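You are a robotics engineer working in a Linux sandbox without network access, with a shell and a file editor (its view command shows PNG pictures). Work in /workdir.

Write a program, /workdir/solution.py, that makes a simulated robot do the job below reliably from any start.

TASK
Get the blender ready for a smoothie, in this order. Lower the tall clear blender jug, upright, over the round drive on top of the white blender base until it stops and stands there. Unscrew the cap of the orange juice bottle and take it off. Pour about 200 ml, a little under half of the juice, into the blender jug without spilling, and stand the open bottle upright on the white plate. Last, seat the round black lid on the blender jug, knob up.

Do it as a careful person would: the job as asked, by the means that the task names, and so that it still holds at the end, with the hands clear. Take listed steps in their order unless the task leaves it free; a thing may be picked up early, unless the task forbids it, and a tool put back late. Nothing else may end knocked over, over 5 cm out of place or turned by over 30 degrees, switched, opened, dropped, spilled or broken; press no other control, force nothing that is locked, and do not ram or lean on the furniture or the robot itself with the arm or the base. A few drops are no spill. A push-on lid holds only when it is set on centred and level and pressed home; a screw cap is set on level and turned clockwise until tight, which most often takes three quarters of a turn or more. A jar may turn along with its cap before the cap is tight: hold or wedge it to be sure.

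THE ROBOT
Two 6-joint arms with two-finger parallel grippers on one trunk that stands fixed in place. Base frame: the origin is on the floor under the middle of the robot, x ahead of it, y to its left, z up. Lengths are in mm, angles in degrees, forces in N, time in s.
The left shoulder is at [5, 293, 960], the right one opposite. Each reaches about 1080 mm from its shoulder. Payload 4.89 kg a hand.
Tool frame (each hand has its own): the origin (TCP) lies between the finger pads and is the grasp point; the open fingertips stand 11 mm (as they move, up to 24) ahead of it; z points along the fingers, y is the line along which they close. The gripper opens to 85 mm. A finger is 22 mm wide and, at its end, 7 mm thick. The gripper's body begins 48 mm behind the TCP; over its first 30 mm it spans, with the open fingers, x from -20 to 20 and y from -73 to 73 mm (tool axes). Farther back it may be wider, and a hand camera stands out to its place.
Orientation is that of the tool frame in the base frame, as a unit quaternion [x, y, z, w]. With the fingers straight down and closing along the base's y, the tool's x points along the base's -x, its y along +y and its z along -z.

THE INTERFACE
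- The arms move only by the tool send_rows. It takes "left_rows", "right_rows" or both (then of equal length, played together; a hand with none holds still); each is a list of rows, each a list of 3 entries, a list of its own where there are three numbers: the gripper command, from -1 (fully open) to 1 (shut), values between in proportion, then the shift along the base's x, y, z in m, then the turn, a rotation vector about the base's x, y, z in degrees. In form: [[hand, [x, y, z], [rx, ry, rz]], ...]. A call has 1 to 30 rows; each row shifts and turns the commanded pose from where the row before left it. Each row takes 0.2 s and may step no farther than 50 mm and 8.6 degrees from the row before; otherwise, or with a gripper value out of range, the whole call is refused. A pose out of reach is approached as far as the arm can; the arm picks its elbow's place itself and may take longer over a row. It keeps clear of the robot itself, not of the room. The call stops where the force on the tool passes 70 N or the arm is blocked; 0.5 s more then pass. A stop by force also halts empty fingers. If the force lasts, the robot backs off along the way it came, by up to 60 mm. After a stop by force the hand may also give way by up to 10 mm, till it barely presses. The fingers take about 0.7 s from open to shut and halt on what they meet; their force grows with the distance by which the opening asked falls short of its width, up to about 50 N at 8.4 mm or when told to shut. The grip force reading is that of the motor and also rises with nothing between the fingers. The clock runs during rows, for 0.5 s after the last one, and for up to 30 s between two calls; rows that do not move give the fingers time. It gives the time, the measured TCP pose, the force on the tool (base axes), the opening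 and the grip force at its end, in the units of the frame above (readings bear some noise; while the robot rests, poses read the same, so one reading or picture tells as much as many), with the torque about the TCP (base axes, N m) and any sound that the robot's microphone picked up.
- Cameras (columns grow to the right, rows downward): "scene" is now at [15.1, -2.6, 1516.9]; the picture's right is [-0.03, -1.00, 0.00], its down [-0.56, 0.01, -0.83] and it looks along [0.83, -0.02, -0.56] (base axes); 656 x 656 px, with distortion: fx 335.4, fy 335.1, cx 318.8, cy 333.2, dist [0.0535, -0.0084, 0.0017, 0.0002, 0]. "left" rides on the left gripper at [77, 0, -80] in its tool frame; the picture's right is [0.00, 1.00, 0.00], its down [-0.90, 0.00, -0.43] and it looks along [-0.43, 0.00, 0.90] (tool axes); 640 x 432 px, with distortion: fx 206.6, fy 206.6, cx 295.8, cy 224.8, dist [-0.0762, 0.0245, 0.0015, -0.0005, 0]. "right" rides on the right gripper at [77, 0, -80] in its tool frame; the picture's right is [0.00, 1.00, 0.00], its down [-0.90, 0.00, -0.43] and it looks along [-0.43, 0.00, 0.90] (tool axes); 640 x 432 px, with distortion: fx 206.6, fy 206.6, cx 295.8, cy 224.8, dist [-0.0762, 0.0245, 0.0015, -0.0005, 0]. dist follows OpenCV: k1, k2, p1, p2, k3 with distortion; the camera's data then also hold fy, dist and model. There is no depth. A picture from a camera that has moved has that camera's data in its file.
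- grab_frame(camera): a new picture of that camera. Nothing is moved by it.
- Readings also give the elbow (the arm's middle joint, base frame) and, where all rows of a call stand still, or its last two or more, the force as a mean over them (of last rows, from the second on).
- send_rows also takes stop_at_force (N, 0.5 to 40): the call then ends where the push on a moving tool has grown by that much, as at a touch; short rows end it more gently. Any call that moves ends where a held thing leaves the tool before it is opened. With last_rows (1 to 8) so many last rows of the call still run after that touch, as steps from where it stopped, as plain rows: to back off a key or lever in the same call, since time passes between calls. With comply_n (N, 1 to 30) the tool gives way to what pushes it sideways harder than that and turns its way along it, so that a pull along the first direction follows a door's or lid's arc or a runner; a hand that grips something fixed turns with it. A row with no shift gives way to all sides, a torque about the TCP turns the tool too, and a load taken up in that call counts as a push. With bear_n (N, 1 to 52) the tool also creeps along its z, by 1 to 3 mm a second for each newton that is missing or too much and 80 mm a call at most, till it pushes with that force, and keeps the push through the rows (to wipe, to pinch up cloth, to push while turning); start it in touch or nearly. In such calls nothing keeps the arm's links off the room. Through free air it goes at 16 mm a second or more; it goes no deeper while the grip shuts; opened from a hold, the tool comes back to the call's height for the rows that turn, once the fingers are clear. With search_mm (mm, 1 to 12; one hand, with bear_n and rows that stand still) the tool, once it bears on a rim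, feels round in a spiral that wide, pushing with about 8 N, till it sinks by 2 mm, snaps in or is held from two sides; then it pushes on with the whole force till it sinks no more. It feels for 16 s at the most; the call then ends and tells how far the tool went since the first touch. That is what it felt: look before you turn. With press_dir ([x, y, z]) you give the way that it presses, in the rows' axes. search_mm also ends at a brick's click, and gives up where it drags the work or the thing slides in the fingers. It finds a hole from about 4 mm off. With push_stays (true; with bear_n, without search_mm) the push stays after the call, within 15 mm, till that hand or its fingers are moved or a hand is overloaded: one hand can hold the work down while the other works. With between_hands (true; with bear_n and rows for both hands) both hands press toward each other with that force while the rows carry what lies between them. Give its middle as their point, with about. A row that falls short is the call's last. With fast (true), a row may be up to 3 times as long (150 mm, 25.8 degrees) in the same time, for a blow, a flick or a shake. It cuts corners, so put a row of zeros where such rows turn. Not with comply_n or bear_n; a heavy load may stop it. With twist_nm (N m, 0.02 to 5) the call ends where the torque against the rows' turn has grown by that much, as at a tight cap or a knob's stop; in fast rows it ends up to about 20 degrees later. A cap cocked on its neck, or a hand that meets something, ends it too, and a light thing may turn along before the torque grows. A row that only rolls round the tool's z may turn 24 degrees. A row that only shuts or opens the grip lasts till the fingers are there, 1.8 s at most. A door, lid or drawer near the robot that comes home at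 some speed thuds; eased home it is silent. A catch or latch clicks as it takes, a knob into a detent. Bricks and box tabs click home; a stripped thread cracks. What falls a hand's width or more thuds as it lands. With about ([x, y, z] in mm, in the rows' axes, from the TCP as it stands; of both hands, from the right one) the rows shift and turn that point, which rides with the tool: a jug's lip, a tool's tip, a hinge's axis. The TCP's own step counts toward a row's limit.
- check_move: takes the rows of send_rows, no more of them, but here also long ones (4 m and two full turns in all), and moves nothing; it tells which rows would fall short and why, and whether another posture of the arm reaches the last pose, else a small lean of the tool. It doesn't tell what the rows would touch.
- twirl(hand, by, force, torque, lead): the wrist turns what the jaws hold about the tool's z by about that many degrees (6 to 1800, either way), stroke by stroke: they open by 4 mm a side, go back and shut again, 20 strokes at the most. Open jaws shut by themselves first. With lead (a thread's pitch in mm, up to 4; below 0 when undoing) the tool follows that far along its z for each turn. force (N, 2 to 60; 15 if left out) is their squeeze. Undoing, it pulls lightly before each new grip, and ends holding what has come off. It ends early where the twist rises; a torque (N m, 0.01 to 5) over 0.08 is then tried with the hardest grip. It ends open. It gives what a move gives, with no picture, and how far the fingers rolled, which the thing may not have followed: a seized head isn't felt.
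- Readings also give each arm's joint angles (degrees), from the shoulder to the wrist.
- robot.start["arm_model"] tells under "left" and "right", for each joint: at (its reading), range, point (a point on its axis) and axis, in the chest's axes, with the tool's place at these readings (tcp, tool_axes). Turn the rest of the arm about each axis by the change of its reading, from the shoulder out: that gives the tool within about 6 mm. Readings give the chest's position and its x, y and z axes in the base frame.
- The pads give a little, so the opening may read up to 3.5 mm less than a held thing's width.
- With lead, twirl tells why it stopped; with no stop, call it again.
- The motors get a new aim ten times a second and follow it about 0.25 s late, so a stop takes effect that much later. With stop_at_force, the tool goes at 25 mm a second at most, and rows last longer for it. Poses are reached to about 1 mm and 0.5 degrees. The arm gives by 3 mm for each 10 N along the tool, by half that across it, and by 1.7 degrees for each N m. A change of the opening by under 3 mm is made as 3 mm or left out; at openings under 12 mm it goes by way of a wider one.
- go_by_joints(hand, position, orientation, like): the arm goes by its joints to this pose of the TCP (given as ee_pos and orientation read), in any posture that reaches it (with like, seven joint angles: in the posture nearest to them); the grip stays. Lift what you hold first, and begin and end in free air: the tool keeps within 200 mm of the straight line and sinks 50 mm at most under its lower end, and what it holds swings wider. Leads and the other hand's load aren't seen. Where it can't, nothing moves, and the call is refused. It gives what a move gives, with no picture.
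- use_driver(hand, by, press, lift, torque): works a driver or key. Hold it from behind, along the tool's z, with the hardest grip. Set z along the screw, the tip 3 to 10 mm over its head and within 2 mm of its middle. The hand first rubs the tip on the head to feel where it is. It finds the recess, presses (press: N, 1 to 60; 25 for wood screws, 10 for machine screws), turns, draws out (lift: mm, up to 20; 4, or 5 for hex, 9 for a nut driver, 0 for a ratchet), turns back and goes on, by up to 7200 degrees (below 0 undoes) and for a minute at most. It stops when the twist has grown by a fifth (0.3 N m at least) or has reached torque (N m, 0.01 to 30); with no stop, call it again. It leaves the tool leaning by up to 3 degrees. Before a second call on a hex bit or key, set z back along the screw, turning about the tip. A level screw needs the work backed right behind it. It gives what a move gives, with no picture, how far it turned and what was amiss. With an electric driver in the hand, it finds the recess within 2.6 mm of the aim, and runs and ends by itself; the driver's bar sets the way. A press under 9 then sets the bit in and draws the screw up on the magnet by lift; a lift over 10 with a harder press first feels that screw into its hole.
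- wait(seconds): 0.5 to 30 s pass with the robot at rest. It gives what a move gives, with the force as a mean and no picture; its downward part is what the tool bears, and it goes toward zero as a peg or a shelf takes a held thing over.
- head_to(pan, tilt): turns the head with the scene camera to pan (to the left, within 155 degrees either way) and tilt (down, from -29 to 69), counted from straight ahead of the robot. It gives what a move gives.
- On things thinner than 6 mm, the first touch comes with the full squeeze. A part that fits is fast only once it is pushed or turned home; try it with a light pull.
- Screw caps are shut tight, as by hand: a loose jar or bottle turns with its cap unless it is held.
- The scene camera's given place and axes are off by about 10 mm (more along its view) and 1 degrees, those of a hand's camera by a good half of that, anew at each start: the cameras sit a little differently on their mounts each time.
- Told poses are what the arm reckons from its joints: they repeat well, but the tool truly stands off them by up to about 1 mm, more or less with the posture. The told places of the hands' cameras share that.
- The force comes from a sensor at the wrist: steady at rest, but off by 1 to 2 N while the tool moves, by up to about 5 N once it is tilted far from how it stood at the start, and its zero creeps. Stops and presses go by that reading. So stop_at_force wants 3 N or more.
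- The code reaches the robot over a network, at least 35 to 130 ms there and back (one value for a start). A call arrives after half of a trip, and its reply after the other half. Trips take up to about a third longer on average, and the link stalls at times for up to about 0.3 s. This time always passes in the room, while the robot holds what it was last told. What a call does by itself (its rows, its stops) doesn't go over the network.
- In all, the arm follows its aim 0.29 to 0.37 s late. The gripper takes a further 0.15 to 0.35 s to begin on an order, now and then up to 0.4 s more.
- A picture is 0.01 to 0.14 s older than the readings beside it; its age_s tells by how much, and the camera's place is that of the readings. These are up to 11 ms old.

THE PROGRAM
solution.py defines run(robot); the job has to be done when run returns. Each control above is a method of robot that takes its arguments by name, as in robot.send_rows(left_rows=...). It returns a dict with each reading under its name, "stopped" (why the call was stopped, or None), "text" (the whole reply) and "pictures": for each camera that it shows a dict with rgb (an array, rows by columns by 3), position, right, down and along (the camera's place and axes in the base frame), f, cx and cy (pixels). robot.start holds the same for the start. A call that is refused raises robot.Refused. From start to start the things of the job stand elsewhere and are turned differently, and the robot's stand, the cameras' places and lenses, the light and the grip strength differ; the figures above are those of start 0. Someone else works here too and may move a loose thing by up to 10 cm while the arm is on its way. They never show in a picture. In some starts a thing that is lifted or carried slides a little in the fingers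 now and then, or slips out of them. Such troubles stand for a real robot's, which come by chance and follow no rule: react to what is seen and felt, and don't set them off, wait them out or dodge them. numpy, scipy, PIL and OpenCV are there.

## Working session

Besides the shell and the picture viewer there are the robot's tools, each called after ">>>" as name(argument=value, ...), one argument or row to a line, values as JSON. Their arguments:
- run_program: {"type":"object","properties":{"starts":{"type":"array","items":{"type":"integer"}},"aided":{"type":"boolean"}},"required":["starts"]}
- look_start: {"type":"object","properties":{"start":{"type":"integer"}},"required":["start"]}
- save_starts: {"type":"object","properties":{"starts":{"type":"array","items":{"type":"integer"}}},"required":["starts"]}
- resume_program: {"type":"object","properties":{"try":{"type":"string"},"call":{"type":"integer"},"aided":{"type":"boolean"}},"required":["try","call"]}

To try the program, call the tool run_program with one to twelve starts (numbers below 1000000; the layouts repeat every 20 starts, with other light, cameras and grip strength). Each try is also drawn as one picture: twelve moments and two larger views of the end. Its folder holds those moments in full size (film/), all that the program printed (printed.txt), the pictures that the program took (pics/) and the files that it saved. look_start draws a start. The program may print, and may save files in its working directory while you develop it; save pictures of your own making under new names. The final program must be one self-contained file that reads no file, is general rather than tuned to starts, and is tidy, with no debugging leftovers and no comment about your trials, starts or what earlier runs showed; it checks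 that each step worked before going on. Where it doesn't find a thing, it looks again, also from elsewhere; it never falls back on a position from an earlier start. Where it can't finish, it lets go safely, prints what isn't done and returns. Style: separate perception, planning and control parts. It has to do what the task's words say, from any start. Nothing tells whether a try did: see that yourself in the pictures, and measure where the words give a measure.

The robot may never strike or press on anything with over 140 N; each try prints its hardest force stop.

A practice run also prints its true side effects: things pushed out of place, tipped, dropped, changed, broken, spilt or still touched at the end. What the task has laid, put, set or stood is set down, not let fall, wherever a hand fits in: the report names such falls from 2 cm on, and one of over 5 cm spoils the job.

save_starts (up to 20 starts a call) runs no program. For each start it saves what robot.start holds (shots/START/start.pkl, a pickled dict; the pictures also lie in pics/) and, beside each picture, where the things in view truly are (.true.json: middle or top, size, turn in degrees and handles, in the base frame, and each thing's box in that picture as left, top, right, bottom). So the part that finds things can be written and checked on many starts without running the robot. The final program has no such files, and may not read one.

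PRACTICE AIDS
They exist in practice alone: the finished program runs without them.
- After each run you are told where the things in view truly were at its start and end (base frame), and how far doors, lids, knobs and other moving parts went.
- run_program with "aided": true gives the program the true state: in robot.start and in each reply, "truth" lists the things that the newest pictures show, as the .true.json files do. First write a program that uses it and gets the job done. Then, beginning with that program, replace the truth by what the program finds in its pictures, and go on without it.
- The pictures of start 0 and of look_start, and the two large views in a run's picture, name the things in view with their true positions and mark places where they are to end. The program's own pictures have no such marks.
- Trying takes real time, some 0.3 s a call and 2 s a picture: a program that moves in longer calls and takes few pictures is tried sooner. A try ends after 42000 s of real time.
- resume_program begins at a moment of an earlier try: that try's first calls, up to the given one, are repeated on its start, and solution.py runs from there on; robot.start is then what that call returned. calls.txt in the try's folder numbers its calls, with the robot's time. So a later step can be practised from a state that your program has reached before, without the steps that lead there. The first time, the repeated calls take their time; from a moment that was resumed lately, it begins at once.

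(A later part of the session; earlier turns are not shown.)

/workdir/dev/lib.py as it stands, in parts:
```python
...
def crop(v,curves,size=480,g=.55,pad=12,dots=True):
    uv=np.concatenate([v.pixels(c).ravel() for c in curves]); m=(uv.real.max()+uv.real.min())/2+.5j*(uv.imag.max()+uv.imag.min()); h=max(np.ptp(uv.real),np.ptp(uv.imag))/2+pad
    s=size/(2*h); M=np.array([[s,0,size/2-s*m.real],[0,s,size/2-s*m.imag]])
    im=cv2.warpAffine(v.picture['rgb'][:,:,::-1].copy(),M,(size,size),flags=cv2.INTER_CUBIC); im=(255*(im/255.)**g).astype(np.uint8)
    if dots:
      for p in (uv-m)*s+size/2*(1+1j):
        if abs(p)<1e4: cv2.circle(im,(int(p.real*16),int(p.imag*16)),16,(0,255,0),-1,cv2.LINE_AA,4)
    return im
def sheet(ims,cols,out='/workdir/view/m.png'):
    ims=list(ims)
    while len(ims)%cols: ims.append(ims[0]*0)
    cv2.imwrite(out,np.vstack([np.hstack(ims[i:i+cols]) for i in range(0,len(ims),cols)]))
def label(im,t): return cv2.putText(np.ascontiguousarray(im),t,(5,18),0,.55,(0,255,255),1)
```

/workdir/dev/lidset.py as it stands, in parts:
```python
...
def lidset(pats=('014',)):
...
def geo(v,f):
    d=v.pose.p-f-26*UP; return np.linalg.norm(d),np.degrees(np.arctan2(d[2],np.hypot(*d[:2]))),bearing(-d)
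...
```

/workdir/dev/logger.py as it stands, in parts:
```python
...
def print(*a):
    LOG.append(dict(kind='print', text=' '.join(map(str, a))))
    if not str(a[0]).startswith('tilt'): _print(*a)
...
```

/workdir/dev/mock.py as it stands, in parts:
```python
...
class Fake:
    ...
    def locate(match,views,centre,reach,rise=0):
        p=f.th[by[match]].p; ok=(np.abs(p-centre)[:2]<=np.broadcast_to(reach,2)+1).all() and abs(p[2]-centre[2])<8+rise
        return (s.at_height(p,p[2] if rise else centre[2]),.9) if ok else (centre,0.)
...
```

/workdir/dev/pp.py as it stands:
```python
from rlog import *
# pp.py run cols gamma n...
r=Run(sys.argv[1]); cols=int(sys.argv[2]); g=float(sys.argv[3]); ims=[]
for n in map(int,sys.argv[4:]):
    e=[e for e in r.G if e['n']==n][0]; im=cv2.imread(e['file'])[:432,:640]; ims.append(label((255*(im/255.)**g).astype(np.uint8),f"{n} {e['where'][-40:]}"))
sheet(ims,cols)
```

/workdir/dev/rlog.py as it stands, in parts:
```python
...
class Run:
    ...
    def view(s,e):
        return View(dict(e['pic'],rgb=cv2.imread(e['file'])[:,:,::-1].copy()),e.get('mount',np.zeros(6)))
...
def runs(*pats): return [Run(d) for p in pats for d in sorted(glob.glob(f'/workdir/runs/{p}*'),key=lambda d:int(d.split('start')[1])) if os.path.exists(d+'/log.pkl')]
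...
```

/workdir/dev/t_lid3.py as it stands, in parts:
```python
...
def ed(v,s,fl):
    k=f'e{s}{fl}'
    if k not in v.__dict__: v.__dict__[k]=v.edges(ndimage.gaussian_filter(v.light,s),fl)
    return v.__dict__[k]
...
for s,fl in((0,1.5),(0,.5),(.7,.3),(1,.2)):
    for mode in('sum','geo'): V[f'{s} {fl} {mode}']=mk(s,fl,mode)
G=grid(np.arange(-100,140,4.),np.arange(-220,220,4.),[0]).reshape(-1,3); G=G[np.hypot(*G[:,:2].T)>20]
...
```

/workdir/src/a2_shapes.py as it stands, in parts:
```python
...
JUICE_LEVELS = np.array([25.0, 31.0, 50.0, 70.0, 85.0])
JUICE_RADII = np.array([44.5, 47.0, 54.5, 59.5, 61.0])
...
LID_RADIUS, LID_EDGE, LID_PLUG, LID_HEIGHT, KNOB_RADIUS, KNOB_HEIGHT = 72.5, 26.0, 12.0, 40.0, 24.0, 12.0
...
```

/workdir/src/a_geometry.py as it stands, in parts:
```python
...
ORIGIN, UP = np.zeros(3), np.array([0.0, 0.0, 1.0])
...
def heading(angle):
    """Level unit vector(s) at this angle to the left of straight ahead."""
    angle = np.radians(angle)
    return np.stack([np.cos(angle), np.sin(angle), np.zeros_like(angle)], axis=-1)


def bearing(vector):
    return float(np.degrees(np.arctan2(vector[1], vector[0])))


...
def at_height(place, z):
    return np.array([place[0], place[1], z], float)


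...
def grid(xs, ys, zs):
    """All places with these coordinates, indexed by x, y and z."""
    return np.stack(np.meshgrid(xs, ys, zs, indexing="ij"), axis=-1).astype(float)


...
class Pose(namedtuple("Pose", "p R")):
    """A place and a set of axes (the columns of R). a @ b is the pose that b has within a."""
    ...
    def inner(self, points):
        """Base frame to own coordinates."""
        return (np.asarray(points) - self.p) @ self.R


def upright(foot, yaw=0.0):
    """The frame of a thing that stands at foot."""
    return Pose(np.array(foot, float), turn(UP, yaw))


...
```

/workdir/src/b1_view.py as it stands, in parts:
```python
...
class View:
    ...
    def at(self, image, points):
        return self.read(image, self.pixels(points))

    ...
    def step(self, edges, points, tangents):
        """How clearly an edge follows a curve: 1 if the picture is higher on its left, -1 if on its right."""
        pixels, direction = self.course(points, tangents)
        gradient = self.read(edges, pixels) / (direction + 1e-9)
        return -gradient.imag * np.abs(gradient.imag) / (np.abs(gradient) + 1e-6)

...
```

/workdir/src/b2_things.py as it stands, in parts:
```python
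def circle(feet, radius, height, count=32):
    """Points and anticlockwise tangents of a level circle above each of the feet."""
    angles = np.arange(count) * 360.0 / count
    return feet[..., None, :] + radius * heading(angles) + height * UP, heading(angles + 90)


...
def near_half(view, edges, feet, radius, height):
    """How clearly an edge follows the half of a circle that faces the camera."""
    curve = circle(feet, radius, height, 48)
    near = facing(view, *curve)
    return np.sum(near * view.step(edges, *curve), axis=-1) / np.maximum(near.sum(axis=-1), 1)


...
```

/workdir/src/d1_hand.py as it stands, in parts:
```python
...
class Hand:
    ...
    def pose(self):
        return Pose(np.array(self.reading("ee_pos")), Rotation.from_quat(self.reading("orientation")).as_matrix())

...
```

```bash
cd /workdir; python3 dev/rlog.py 015 | cut -c1-130
```

```text
== 015_start1
9 survey/find bottle 1 0.65 [-1.   0.7  0. ]
13 survey/find bottle 2 0.66 [-1.   0.5  0. ]
17 survey/find plate 1 0.86 [1.8 0.4 0. ]
20 survey/find plate 2 0.83 [ 1.6 -0.3  0. ]
27 survey/find lid 1 0.46 [-2.8  0.8  0.5]
30 survey/find lid 2 0.44 [-2.2  0.8  0.5]
33 survey/find drive 1 0.90 [ 1.5 -0.   0. ]
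36 survey/find drive 2 0.84 [ 1.5 -0.9  0. ]
40 seat_jug/take_jug/find jug 1 0.55 [-1.6 -0.1 -0.3]
43 seat_jug/take_jug/find jug 2 0.53 [-1.6 -0.4 -0.3]
49 seat_jug/take_jug/confirm jug 1 0.48 [-1.2  0.1 -0.3]
54 seat_jug/take_jug/confirm hub 1 0.67 [-1.2  0.5 -0.3]
58   held jug centre err [ 2.2 -4.   1.8] tilt 3 gap 7.2
62   held jug centre err [-0.9 -0.1  0.5] tilt 1 gap 7.2
62 seat_jug/confirm drive 1 0.93 [ 0.4 -0.1  0. ]
65   held jug centre err [-1.1 -0.4  0.4] tilt 1 gap 7.2
68   held jug centre err [-0.  -0.3  0.1] tilt 1 gap 7.2
70 seat_jug/set_down/touch_down l [781.0, 45.6, 1268.3] [1.4, 0.0, -4.6] 7.2 stopped in row 17 (left hand): the force on the tool 
71 seat_jug/set_down/touch_down l [780.7, 45.7, 1268.3] [1.8, 0.4, -4.5] 7.2 stopped in row 5 (left hand): the force on the tool c
73   held jug centre err [-0.1  0.5  0.1] tilt 1 gap 7.2
77 seat_jug/confirm jug 1 0.68 [-0.1 -0.1 -0.3]
82 open_bottle/take_bottle/find bottle 1 0.70 [-1.3  0.5  0. ]
85 open_bottle/take_bottle/find bottle 2 0.70 [-1.3  0.2  0. ]
88 open_bottle/take_bottle/confirm bottle 1 0.67 [-0.1  0.6  0. ]
91 open_bottle/take_bottle/confirm bottle 1 0.63 [-1.6  0.1  0. ]
94 open_bottle/take_bottle/confirm bottle 1 0.58 [-1.8  0.   0. ]
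97 open_bottle/take_bottle/confirm bottle 1 0.46 [-1.8  0.   0. ]
101   held bottle centre err [-3.  -0.9  0. ] tilt 0 gap 85.0
101 open_bottle/unscrew_cap cap 1 0.54 [ 0.4 -1.2 -1. ]
105 open_bottle/unscrew_cap/twirl l [539.6, -69.1, 1147.6] [0.6, -0.6, -0.4] 39.6 it has come off its thread and is still held 
110   held cap centre err [-0.3  0.6  1.1] tilt 1 gap 39.6
110   held bottle centre err [-3.5 -0.4  0.3] tilt 0 gap 39.6
114 ottle/put_away/set_down/touch_down l [548.7, 137.7, 953.8] [0.2, -0.6, 1.1] 39.6 stopped in row 27 (left hand): the force on t
115 ottle/put_away/set_down/touch_down l [548.6, 137.7, 953.8] [-0.1, -0.7, 1.1] 39.6 stopped in row 5 (left hand): the force on t
122   held bottle centre err [-2.2 -1.3 -0.4] tilt 0 gap 64.1
126   held bottle centre err [-2.8 -0.9 -0.3] tilt 0 gap 64.1
128   held bottle centre err [-2.8 -0.9  0.6] tilt 0 gap 85.3
128 pour/confirm collar 1 0.80 [ 1.9 -2.  -0.3]
130   held bottle centre err [-2.8 -0.9  0.6] tilt 0 gap 85.3
  >> tilt 64.0 weighed -13 seen None
  >> tilt 66.0 weighed -25 seen None
  >> tilt 68.0 weighed -2 seen None
  >> tilt 70.0 weighed -11 seen None
  >> tilt 72.0 weighed -24 seen None
  >> tilt 74.0 weighed -25 seen None
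  >> tilt 76.0 weighed -11 seen None
  >> tilt 78.0 weighed 28 seen 37.23684210526316
  >> tilt 80.0 weighed 56 seen 90.92105263157896
  >> tilt 82.0 weighed 125 seen 133.42105263157896
  >> tilt 84.0 weighed 167 seen 184.8684210526316
  >> tilt 84.7 weighed 192 seen 198.28947368421052
  >> tilted weighed 225
223   held bottle centre err [-2.7 -1.2  0.4] tilt 0 gap 85.3
  >> The jug holds about 210.375 ml by its level and 191 ml by weight.
227   held bottle centre err [-2.9  1.3  0.1] tilt 0 gap 64.1
227 stand_bottle/confirm plate 1 0.29 [1.3 0.6 0. ]
229 stand_bottle/set_down/touch_down r [554.3, -379.2, 1027.4] [-1.4, -0.7, -1.9] 64.1 stopped in row 27 (right hand): the force o
230 stand_bottle/set_down/touch_down r [554.3, -379.2, 1027.4] [-1.1, -0.7, -1.0] 64.1 stopped in row 5 (right hand): the force on
232   held bottle centre err [-2.9  1.4  0.4] tilt 0 gap 64.1
236 stand_bottle/confirm bottle 1 0.57 [1. 1. 0.]
240 seat_lid/take_lid/find lid 1 0.56 [-1.9  0.2  0.5]
243 seat_lid/take_lid/find lid 2 0.50 [-1.6  0.5  0.5]
246 seat_lid/take_lid/confirm lid 1 0.25 [79.9 87.7  0.5]
  >> Trying again: the lid is not where it was.
250 seat_lid/take_lid/find lid 1 0.62 [-2.4  1.2  0.5]
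253 seat_lid/take_lid/find lid 2 0.53 [-2.4  1.2  0.5]
256 seat_lid/take_lid/confirm lid 1 0.32 [-3.2  1.2  0.5]
  >> Trying again: the lid is not where it was.
260 seat_lid/take_lid/find lid 1 0.60 [-2.4  0.6  0.5]
263 seat_lid/take_lid/find lid 2 0.49 [-2.1  0.9  0.5]
266 seat_lid/take_lid/confirm lid 1 0.29 [-2.3  1.4  0.5]
  >> Trying again: the lid is not where it was.
270 seat_lid/take_lid/find lid 1 0.60 [-2.7  0.6  0.5]
273 seat_lid/take_lid/find lid 2 0.50 [-2.4  0.6  0.5]
276 seat_lid/take_lid/confirm lid 1 0.33 [112.7  11.5   0.5]
  >> Trying again: the lid is not where it was.
280 seat_lid/take_lid/find lid 1 0.59 [-2.7  0.4  0.5]
283 seat_lid/take_lid/find lid 2 0.50 [-2.4  0.6  0.5]
286 seat_lid/take_lid/confirm lid 1 0.34 [-2.6  0.9  0.5]
290 seat_lid/take_lid/confirm lid 1 0.36 [104.1 -31.9   0.5]
  >> Giving up: the lid has been moved by 112 mm. Not done: seat the lid on the jug.
== 015_start6
9 survey/find bottle 1 0.69 [-1.6  1.5  0. ]
13 survey/find bottle 2 0.67 [-1.1  1.5  0. ]
17 survey/find plate 1 0.86 [1.2 1.5 0. ]
20 survey/find plate 2 0.83 [1.4 0.7 0. ]
27 survey/find lid 1 0.59 [-1.1  1.2  0.5]
30 survey/find lid 2 0.54 [-1.4  1.2  0.5]
33 survey/find drive 1 0.91 [1.7 0.5 0. ]
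36 survey/find drive 2 0.86 [ 1.4 -0.4  0. ]
40 seat_jug/take_jug/find jug 1 0.74 [ 0.1  0.7 -0.3]
43 seat_jug/take_jug/find jug 2 0.66 [ 0.1  0.4 -0.3]
52 seat_jug/take_jug/confirm jug 1 0.49 [ 0.5  1.2 -0.3]
  >> Trying again: the jug has been moved by 54 mm.
56 seat_jug/take_jug/find jug 1 0.60 [ 0.3  0.9 -0.3]
59 seat_jug/take_jug/find jug 2 0.58 [ 0.3  0.6 -0.3]
65 seat_jug/take_jug/confirm jug 1 0.55 [ 0.3  0.3 -0.3]
70 seat_jug/take_jug/confirm hub 1 0.73 [ 0.7  0.5 -0.3]
74   held jug centre err [-3.5 -0.7  2.6] tilt 3 gap 6.1
78   held jug centre err [ 0.6 -0.1  0.5] tilt 0 gap 6.1
78 seat_jug/confirm drive 1 0.91 [ 0.5 -0.1  0. ]
81   held jug centre err [-0.5 -0.5 -0.1] tilt 0 gap 6.1
84   held jug centre err [ 0.8  0.6 -1.3] tilt 1 gap 6.1
86 seat_jug/set_down/touch_down l [796.3, 40.3, 1269.2] [-0.4, 1.8, -4.2] 6.1 stopped in row 17 (left hand): the force on the tool
87 seat_jug/set_down/touch_down l [796.5, 40.7, 1269.1] [0.3, 1.1, -3.4] 6.1 stopped in row 5 (left hand): the force on the tool c
89   held jug centre err [-0.6 -0.6  0. ] tilt 0 gap 6.1
93 seat_jug/confirm jug 1 0.78 [ 0.2  0.8 -0.3]
98 open_bottle/take_bottle/find bottle 1 0.72 [-1.7  1.8  0. ]
101 open_bottle/take_bottle/find bottle 2 0.69 [-1.4  1.8  0. ]
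104 open_bottle/take_bottle/confirm bottle 1 0.74 [1. 2. 0.]
107 open_bottle/take_bottle/confirm bottle 1 0.70 [-0.1  1.3  0. ]
110 open_bottle/take_bottle/confirm bottle 1 0.65 [-0.2  1.2  0. ]
113 open_bottle/take_bottle/confirm bottle 1 0.47 [-0.5  0.8  0. ]
117   held bottle centre err [-1.7  1.2  0. ] tilt 0 gap 85.3
117 open_bottle/unscrew_cap cap 1 0.52 [-0.1  0.  -1. ]
121 open_bottle/unscrew_cap/twirl l [532.2, -120.3, 1146.8] [-0.5, -0.2, 0.3] 39.1 it has come off its thread and is still held 
126   held cap centre err [-0.1  0.5  0.7] tilt 0 gap 39.1
126   held bottle centre err [-1.8  0.5  0.1] tilt 0 gap 39.1
130 ottle/put_away/set_down/touch_down l [564.1, 79.6, 952.8] [-0.8, -0.2, 1.5] 39.1 stopped in row 28 (left hand): the force on t
131 ottle/put_away/set_down/touch_down l [564.1, 79.6, 952.8] [-0.4, -0.3, 0.9] 39.1 stopped in row 4 (left hand): the force on th
138   held bottle centre err [-1.8  0.5  0.6] tilt 0 gap 61.2
142   held bottle centre err [-1.6  0.3  0.4] tilt 1 gap 60.9
144   held bottle centre err [-1.6  0.3  0.4] tilt 1 gap 85.3
144 pour/confirm collar 1 0.82 [ 1.2 -0.3 -0.3]
146   held bottle centre err [-1.6  0.4  0.4] tilt 1 gap 85.3
  >> tilt 64.0 weighed 3 seen None
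  >> tilt 66.0 weighed -54 seen None
  >> tilt 68.0 weighed -17 seen None
  >> tilt 70.0 weighed -51 seen None
  >> tilt 72.0 weighed -14 seen None
  >> tilt 74.0 weighed -28 seen None
  >> tilt 76.0 weighed -52 seen None
  >> tilt 78.0 weighed -14 seen 32.08333333333333
  >> tilt 80.0 weighed 14 seen 81.97368421052632
  >> tilt 82.0 weighed 89 seen 115.52631578947368
  >> tilt 84.0 weighed 145 seen 171.44736842105263
  >> tilt 85.2 weighed 169 seen 189.3421052631579
  >> tilt 85.8 weighed 176 seen 202.76315789473685
  >> tilted weighed 242
245   held bottle centre err [-1.   0.2  0.9] tilt 1 gap 85.3
  >> The jug holds about None ml by its level and 237 ml by weight.
249   held bottle centre err [-1.3  1.3  1.2] tilt 1 gap 60.9
249 stand_bottle/confirm plate 1 0.38 [2.4 0.7 0. ]
251 stand_bottle/set_down/touch_down r [563.6, -316.8, 1027.8] [-3.9, 0.8, -3.6] 60.9 stopped in row 26 (right hand): the force on
252 stand_bottle/set_down/touch_down r [563.5, -316.9, 1027.7] [-2.7, 0.7, -1.2] 60.9 stopped in row 4 (right hand): the force on 
254   held bottle centre err [-1.4  1.4  0.6] tilt 1 gap 60.9
258 stand_bottle/confirm bottle 1 0.68 [3.2 1.  0. ]
262 seat_lid/take_lid/find lid 1 0.66 [-1.7  1.2  0.5]
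265 seat_lid/take_lid/find lid 2 0.59 [-1.7  1.2  0.5]
268 seat_lid/take_lid/confirm lid 1 0.30 [-2.6  1.4  0.5]
  >> Trying again: the lid is not where it was.
272 seat_lid/take_lid/find lid 1 0.63 [-1.7  1.2  0.5]
275 seat_lid/take_lid/find lid 2 0.57 [-1.7  1.2  0.5]
278 seat_lid/take_lid/confirm lid 1 0.31 [-2.   1.1  0.5]
  >> Trying again: the lid is not where it was.
282 seat_lid/take_lid/find lid 1 0.66 [-2.   0.9  0.5]
285 seat_lid/take_lid/find lid 2 0.59 [-1.7  1.2  0.5]
288 seat_lid/take_lid/confirm lid 1 0.34 [-2.4  1.1  0.5]
292 seat_lid/take_lid/confirm lid 1 0.27 [-3.6  1.3  0.5]
  >> Trying again: the lid is not where it was.
297 seat_lid/take_lid/find lid 1 0.66 [-1.8  1.1  0.5]
300 seat_lid/take_lid/find lid 2 0.60 [-1.5  1.1  0.5]
303 seat_lid/take_lid/confirm lid 1 0.29 [-2.3  0.5  0.5]
  >> Trying again: the lid is not where it was.
307 seat_lid/take_lid/find lid 1 0.65 [-1.8  1.1  0.5]
310 seat_lid/take_lid/find lid 2 0.57 [-1.5  1.1  0.5]
313 seat_lid/take_lid/confirm lid 1 0.35 [-2.6  0.9  0.5]
317 seat_lid/take_lid/confirm lid 1 0.27 [17.9 75.8  0.5]
  >> Giving up: the lid is not where it was. Not done: seat the lid on the jug.
```

View /workdir/runs/015_start1/film.png

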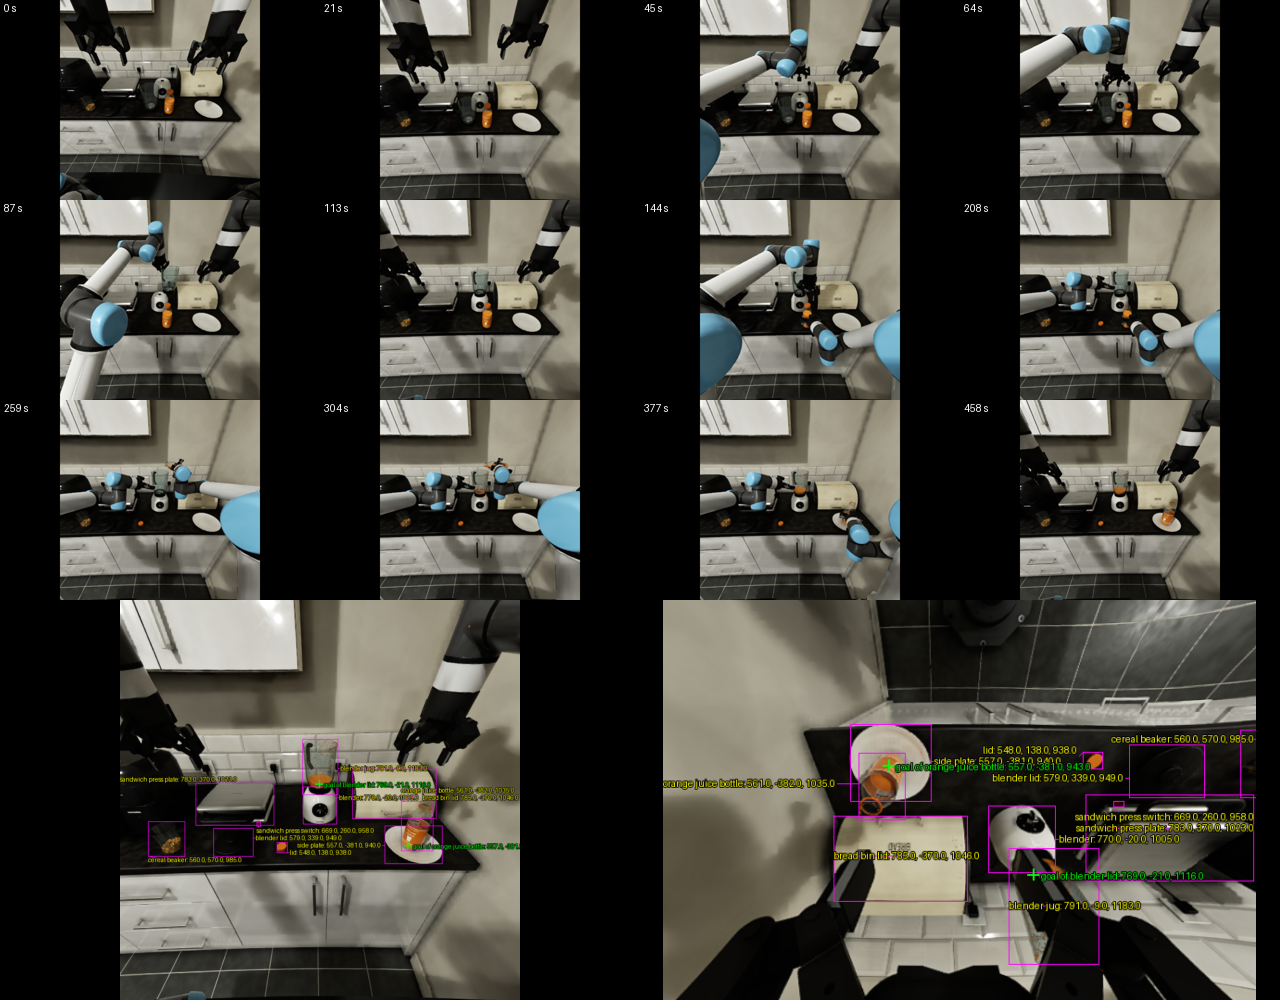

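```bash
cd /workdir; ls -l --time-style=full-iso runs/015_start1/film.png runs/015_start6/film.png runs/015_start1/pics/000_left.png | cut -c30-; python3 dev/pp.py 015_start1 2 0.5 256 290; cp view/m.png view/a.png; python3 dev/pp.py 015_start6 2 0.5 268 292; python3 -c "
import cv2,numpy as np
cv2.imwrite('view/m.png',np.vstack([cv2.imread('view/a.png'),cv2.imread('view/m.png')]))"
```

```text
556 1970-01-01 00:00:00.000000000 +0000 runs/015_start1/film.png
685 1970-01-01 00:00:00.000000000 +0000 runs/015_start1/pics/000_left.png
498 1970-01-01 00:00:00.000000000 +0000 runs/015_start6/film.png
```

View /workdir/view/m.png

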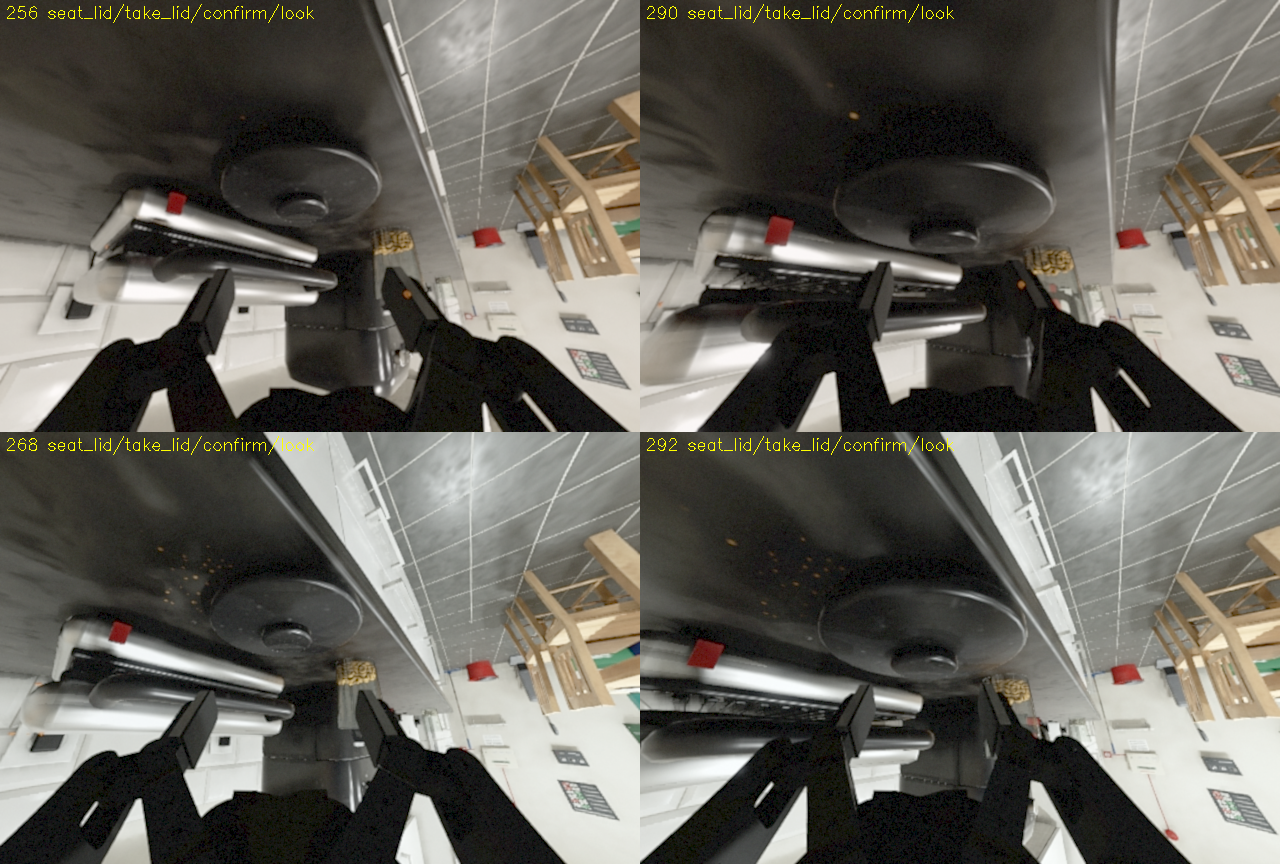

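```bash
cd /workdir/dev; cat > t_lid4.py <<'E'
from lidset import *
ims=[]
for r,ns in zip(runs('015'),((253,256,290),(265,268,292))):
    for n in ns:
        g=[e for e in r.G if e['n']==n][0]; v=r.view(g); f=at_height(g['now']['lid']['foot'],930)
        cs=[circle(f,72.5,26,24)[0],circle(f,24,40,12)[0]]
        ims.append(label(crop(v,cs,420,.5,pad=6),f'{n} {np.round(geo(v,f))}'))
sheet(ims,3)
E
python3 t_lid4.py
```

```text
(no output)
```

View /workdir/view/m.png

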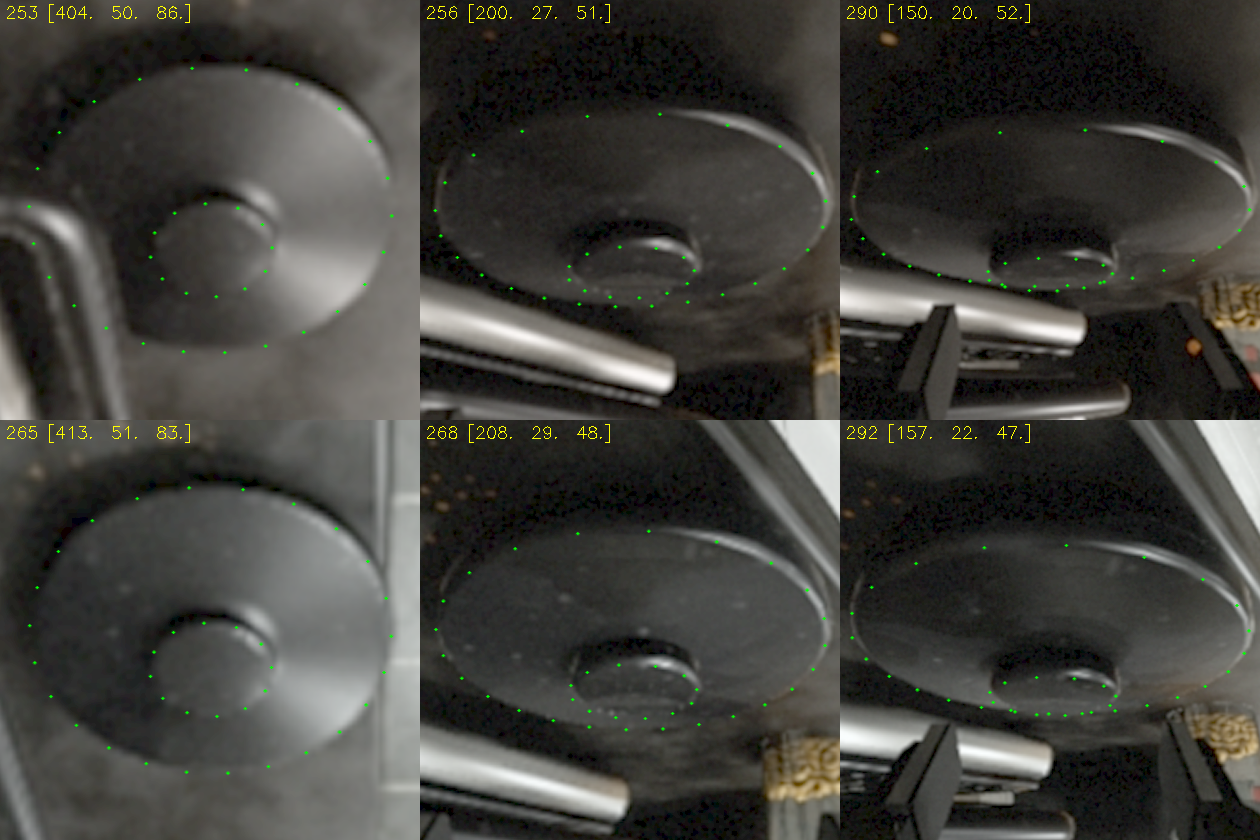

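```bash
cd /workdir/dev; cat > t_lid5.py <<'E'
from lidset import *
N=[]
for r in runs('015'):
    for g in r.G:
        if 'take_lid/confirm' in g['where']: N.append((r.name,r.view(g),at_height(g['now']['lid']['foot'],930)))
F=[d for d in lidset(('015',)) if 330<geo(*d[1:])[0]<480 and geo(*d[1:])[2]>40][::3]
def ed(v,s,fl):
    k=f'e{s}{fl}'
    if k not in v.__dict__:
        down,right=np.gradient(ndimage.gaussian_filter(np.log(v.light+4),s)); v.__dict__[k]=(right+1j*down)/(ndimage.maximum_filter(np.hypot(right,down),5)+fl)
    return v.__dict__[k]
def mk(s,fl,mode,H=24.,K=38.):
    def m(v,feet):
        E=ed(v,s,fl)
        a=np.maximum(near_half(v,E,feet,LID_RADIUS,H),0); b=np.maximum(near_half(v,E,feet,24,K),0)
        pale=np.percentile(v.at(v.light,circle(feet,50,LID_EDGE,8)[0]),80,axis=-1); d=np.clip((130-pale)/40,0,1)
        if mode=='ab': return d*np.sqrt(a*b)
        if mode=='abc': return d*np.cbrt(a*b*np.maximum(-near_half(v,E,feet,27,27),0))
    return m
V={'cur':lid_match}
for s,fl in((.5,.03),(1,.02),(1.5,.015),(2,.01)):
    for mode in('ab','abc'): V[f'{s} {fl} {mode}']=mk(s,fl,mode)
G=grid(np.arange(-120,121,3.),np.arange(-120,121,3.),[0]).reshape(-1,3); G=G[np.hypot(*G[:,:2].T)>15]
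for name,m in V.items():
    out=[]
    for D in (N,F):
        o=[]
        for n,v,f in D:
            p,fit=locate(m,[v],f,8); riv=m(v,f+G).max(); o.append([fit,riv,*upright(f,geo(v,f)[2]).inner(p)[:2]])
        o=np.array(o); out.append(f'| fit {np.percentile(o[:,0],[0,50])} riv {np.percentile(o[:,1],[50,100])} e {o[:,2:].mean(0)}±{o[:,2:].std(0)}')
    print(f'{name:13s}',*out,flush=True)
E
python3 t_lid5.py
```

```text
cur           | fit [0.21 0.3 ] riv [0.25 0.33] e [-0.93  3.04]±[0.61 1.  ] | fit [0.39 0.53] riv [0.22 0.27] e [0.01 1.87]±[1.06 0.67]
0.5 0.03 ab   | fit [0.4  0.53] riv [0.34 0.39] e [-0.96  2.83]±[0.9  1.19] | fit [0.39 0.62] riv [0.25 0.36] e [-0.05  1.57]±[1.03 0.77]
0.5 0.03 abc  | fit [0.31 0.42] riv [0.26 0.38] e [-1.51  2.06]±[0.83 1.17] | fit [0.2  0.33] riv [0.24 0.3 ] e [ 1.11 -0.01]±[1.   0.63]
1 0.02 ab     | fit [0.45 0.59] riv [0.38 0.43] e [-1.02  2.9 ]±[0.82 1.14] | fit [0.3  0.59] riv [0.28 0.4 ] e [0.17 1.89]±[1.15 0.81]
1 0.02 abc    | fit [0.36 0.48] riv [0.3  0.42] e [-1.5   2.27]±[0.62 1.14] | fit [0.21 0.39] riv [0.26 0.33] e [1.18 0.11]±[0.95 0.67]
1.5 0.015 ab  | fit [0.52 0.63] riv [0.41 0.47] e [-1.05  3.24]±[0.53 0.47] | fit [0.19 0.56] riv [0.31 0.44] e [0.25 2.56]±[1.23 0.87]
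1.5 0.015 abc | fit [0.4  0.54] riv [0.34 0.45] e [-1.42  2.55]±[0.56 0.92] | fit [0.17 0.39] riv [0.28 0.36] e [1.05 0.03]±[1.01 0.92]
2 0.01 ab     | fit [0.54 0.67] riv [0.43 0.5 ] e [-1.19  3.17]±[0.61 0.8 ] | fit [0.11 0.54] riv [0.34 0.48] e [-0.04  3.63]±[1.65 2.02]
2 0.01 abc    | fit [0.43 0.58] riv [0.37 0.48] e [-1.34  2.61]±[0.54 0.78] | fit [0.11 0.37] riv [0.29 0.38] e [0.19 0.4 ]±[1.74 2.44]
```

```bash
cd /workdir/dev; cat > t_juice.py <<'E'
from rlog import *
def profile(view,foot):
    levels = np.arange(JUICE_LEVELS[0], JUICE_LEVELS[-1], 0.25)
    radii = np.interp(levels, JUICE_LEVELS, JUICE_RADII)
    angles = bearing(foot - view.pose.p) + np.linspace(-65, 65, 40)
    points = foot + radii[:, None, None] * heading(angles) + levels[:, None, None] * UP
    below = view.at(view.orange, points - 3 * UP)
    fit = ndimage.gaussian_filter1d((below * view.step(view.orange_edges, points, heading(angles + 90))).mean(axis=1), 2)
    return levels[fit.argmax()],fit.max(),points[fit.argmax()]
ims=[]
for r in runs(sys.argv[1]):
    G=[g for g in r.G if g['where']=='pour/look' and g['args']['camera']=='left']
    for g in [G[i] for i in (-5,-2,-1)]:
        v=r.view(g); f=Pose(*g['things']['jug']).p; l,fit,P=profile(v,f)
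        ims.append(label(crop(v,[P[::4],circle(f,50,0,8)[0],circle(f,62,90,8)[0]],420,.8,pad=6),f"{g['n']} {l} {fit:.2f} {np.linalg.norm(v.pose.p-f):.0f}"))
sheet(ims,3)
E
python3 t_juice.py 015
```

```text
(no output)
```

View /workdir/view/m.png

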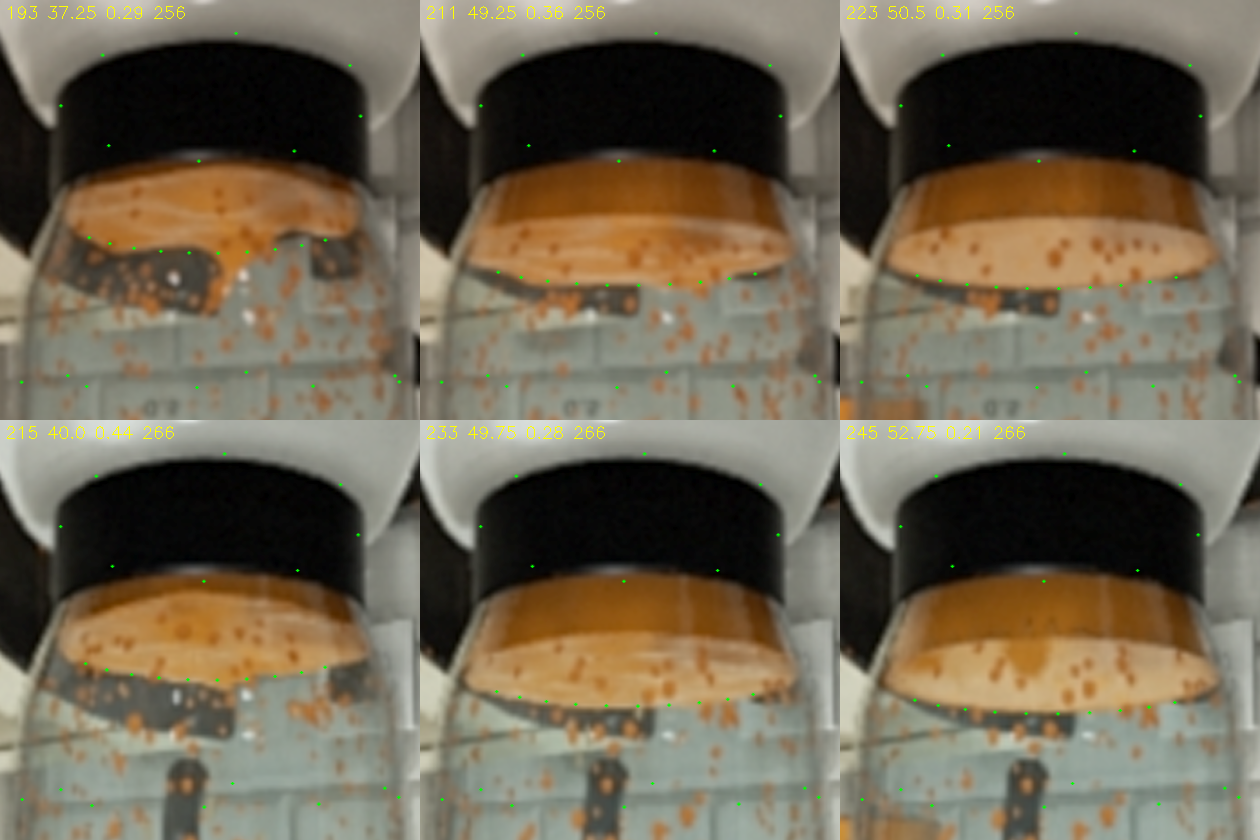

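```bash
cd /workdir; python3 dev/pp.py 015_start1 2 0.7 122 126 130 199 223 232
```

```text
(no output)
```

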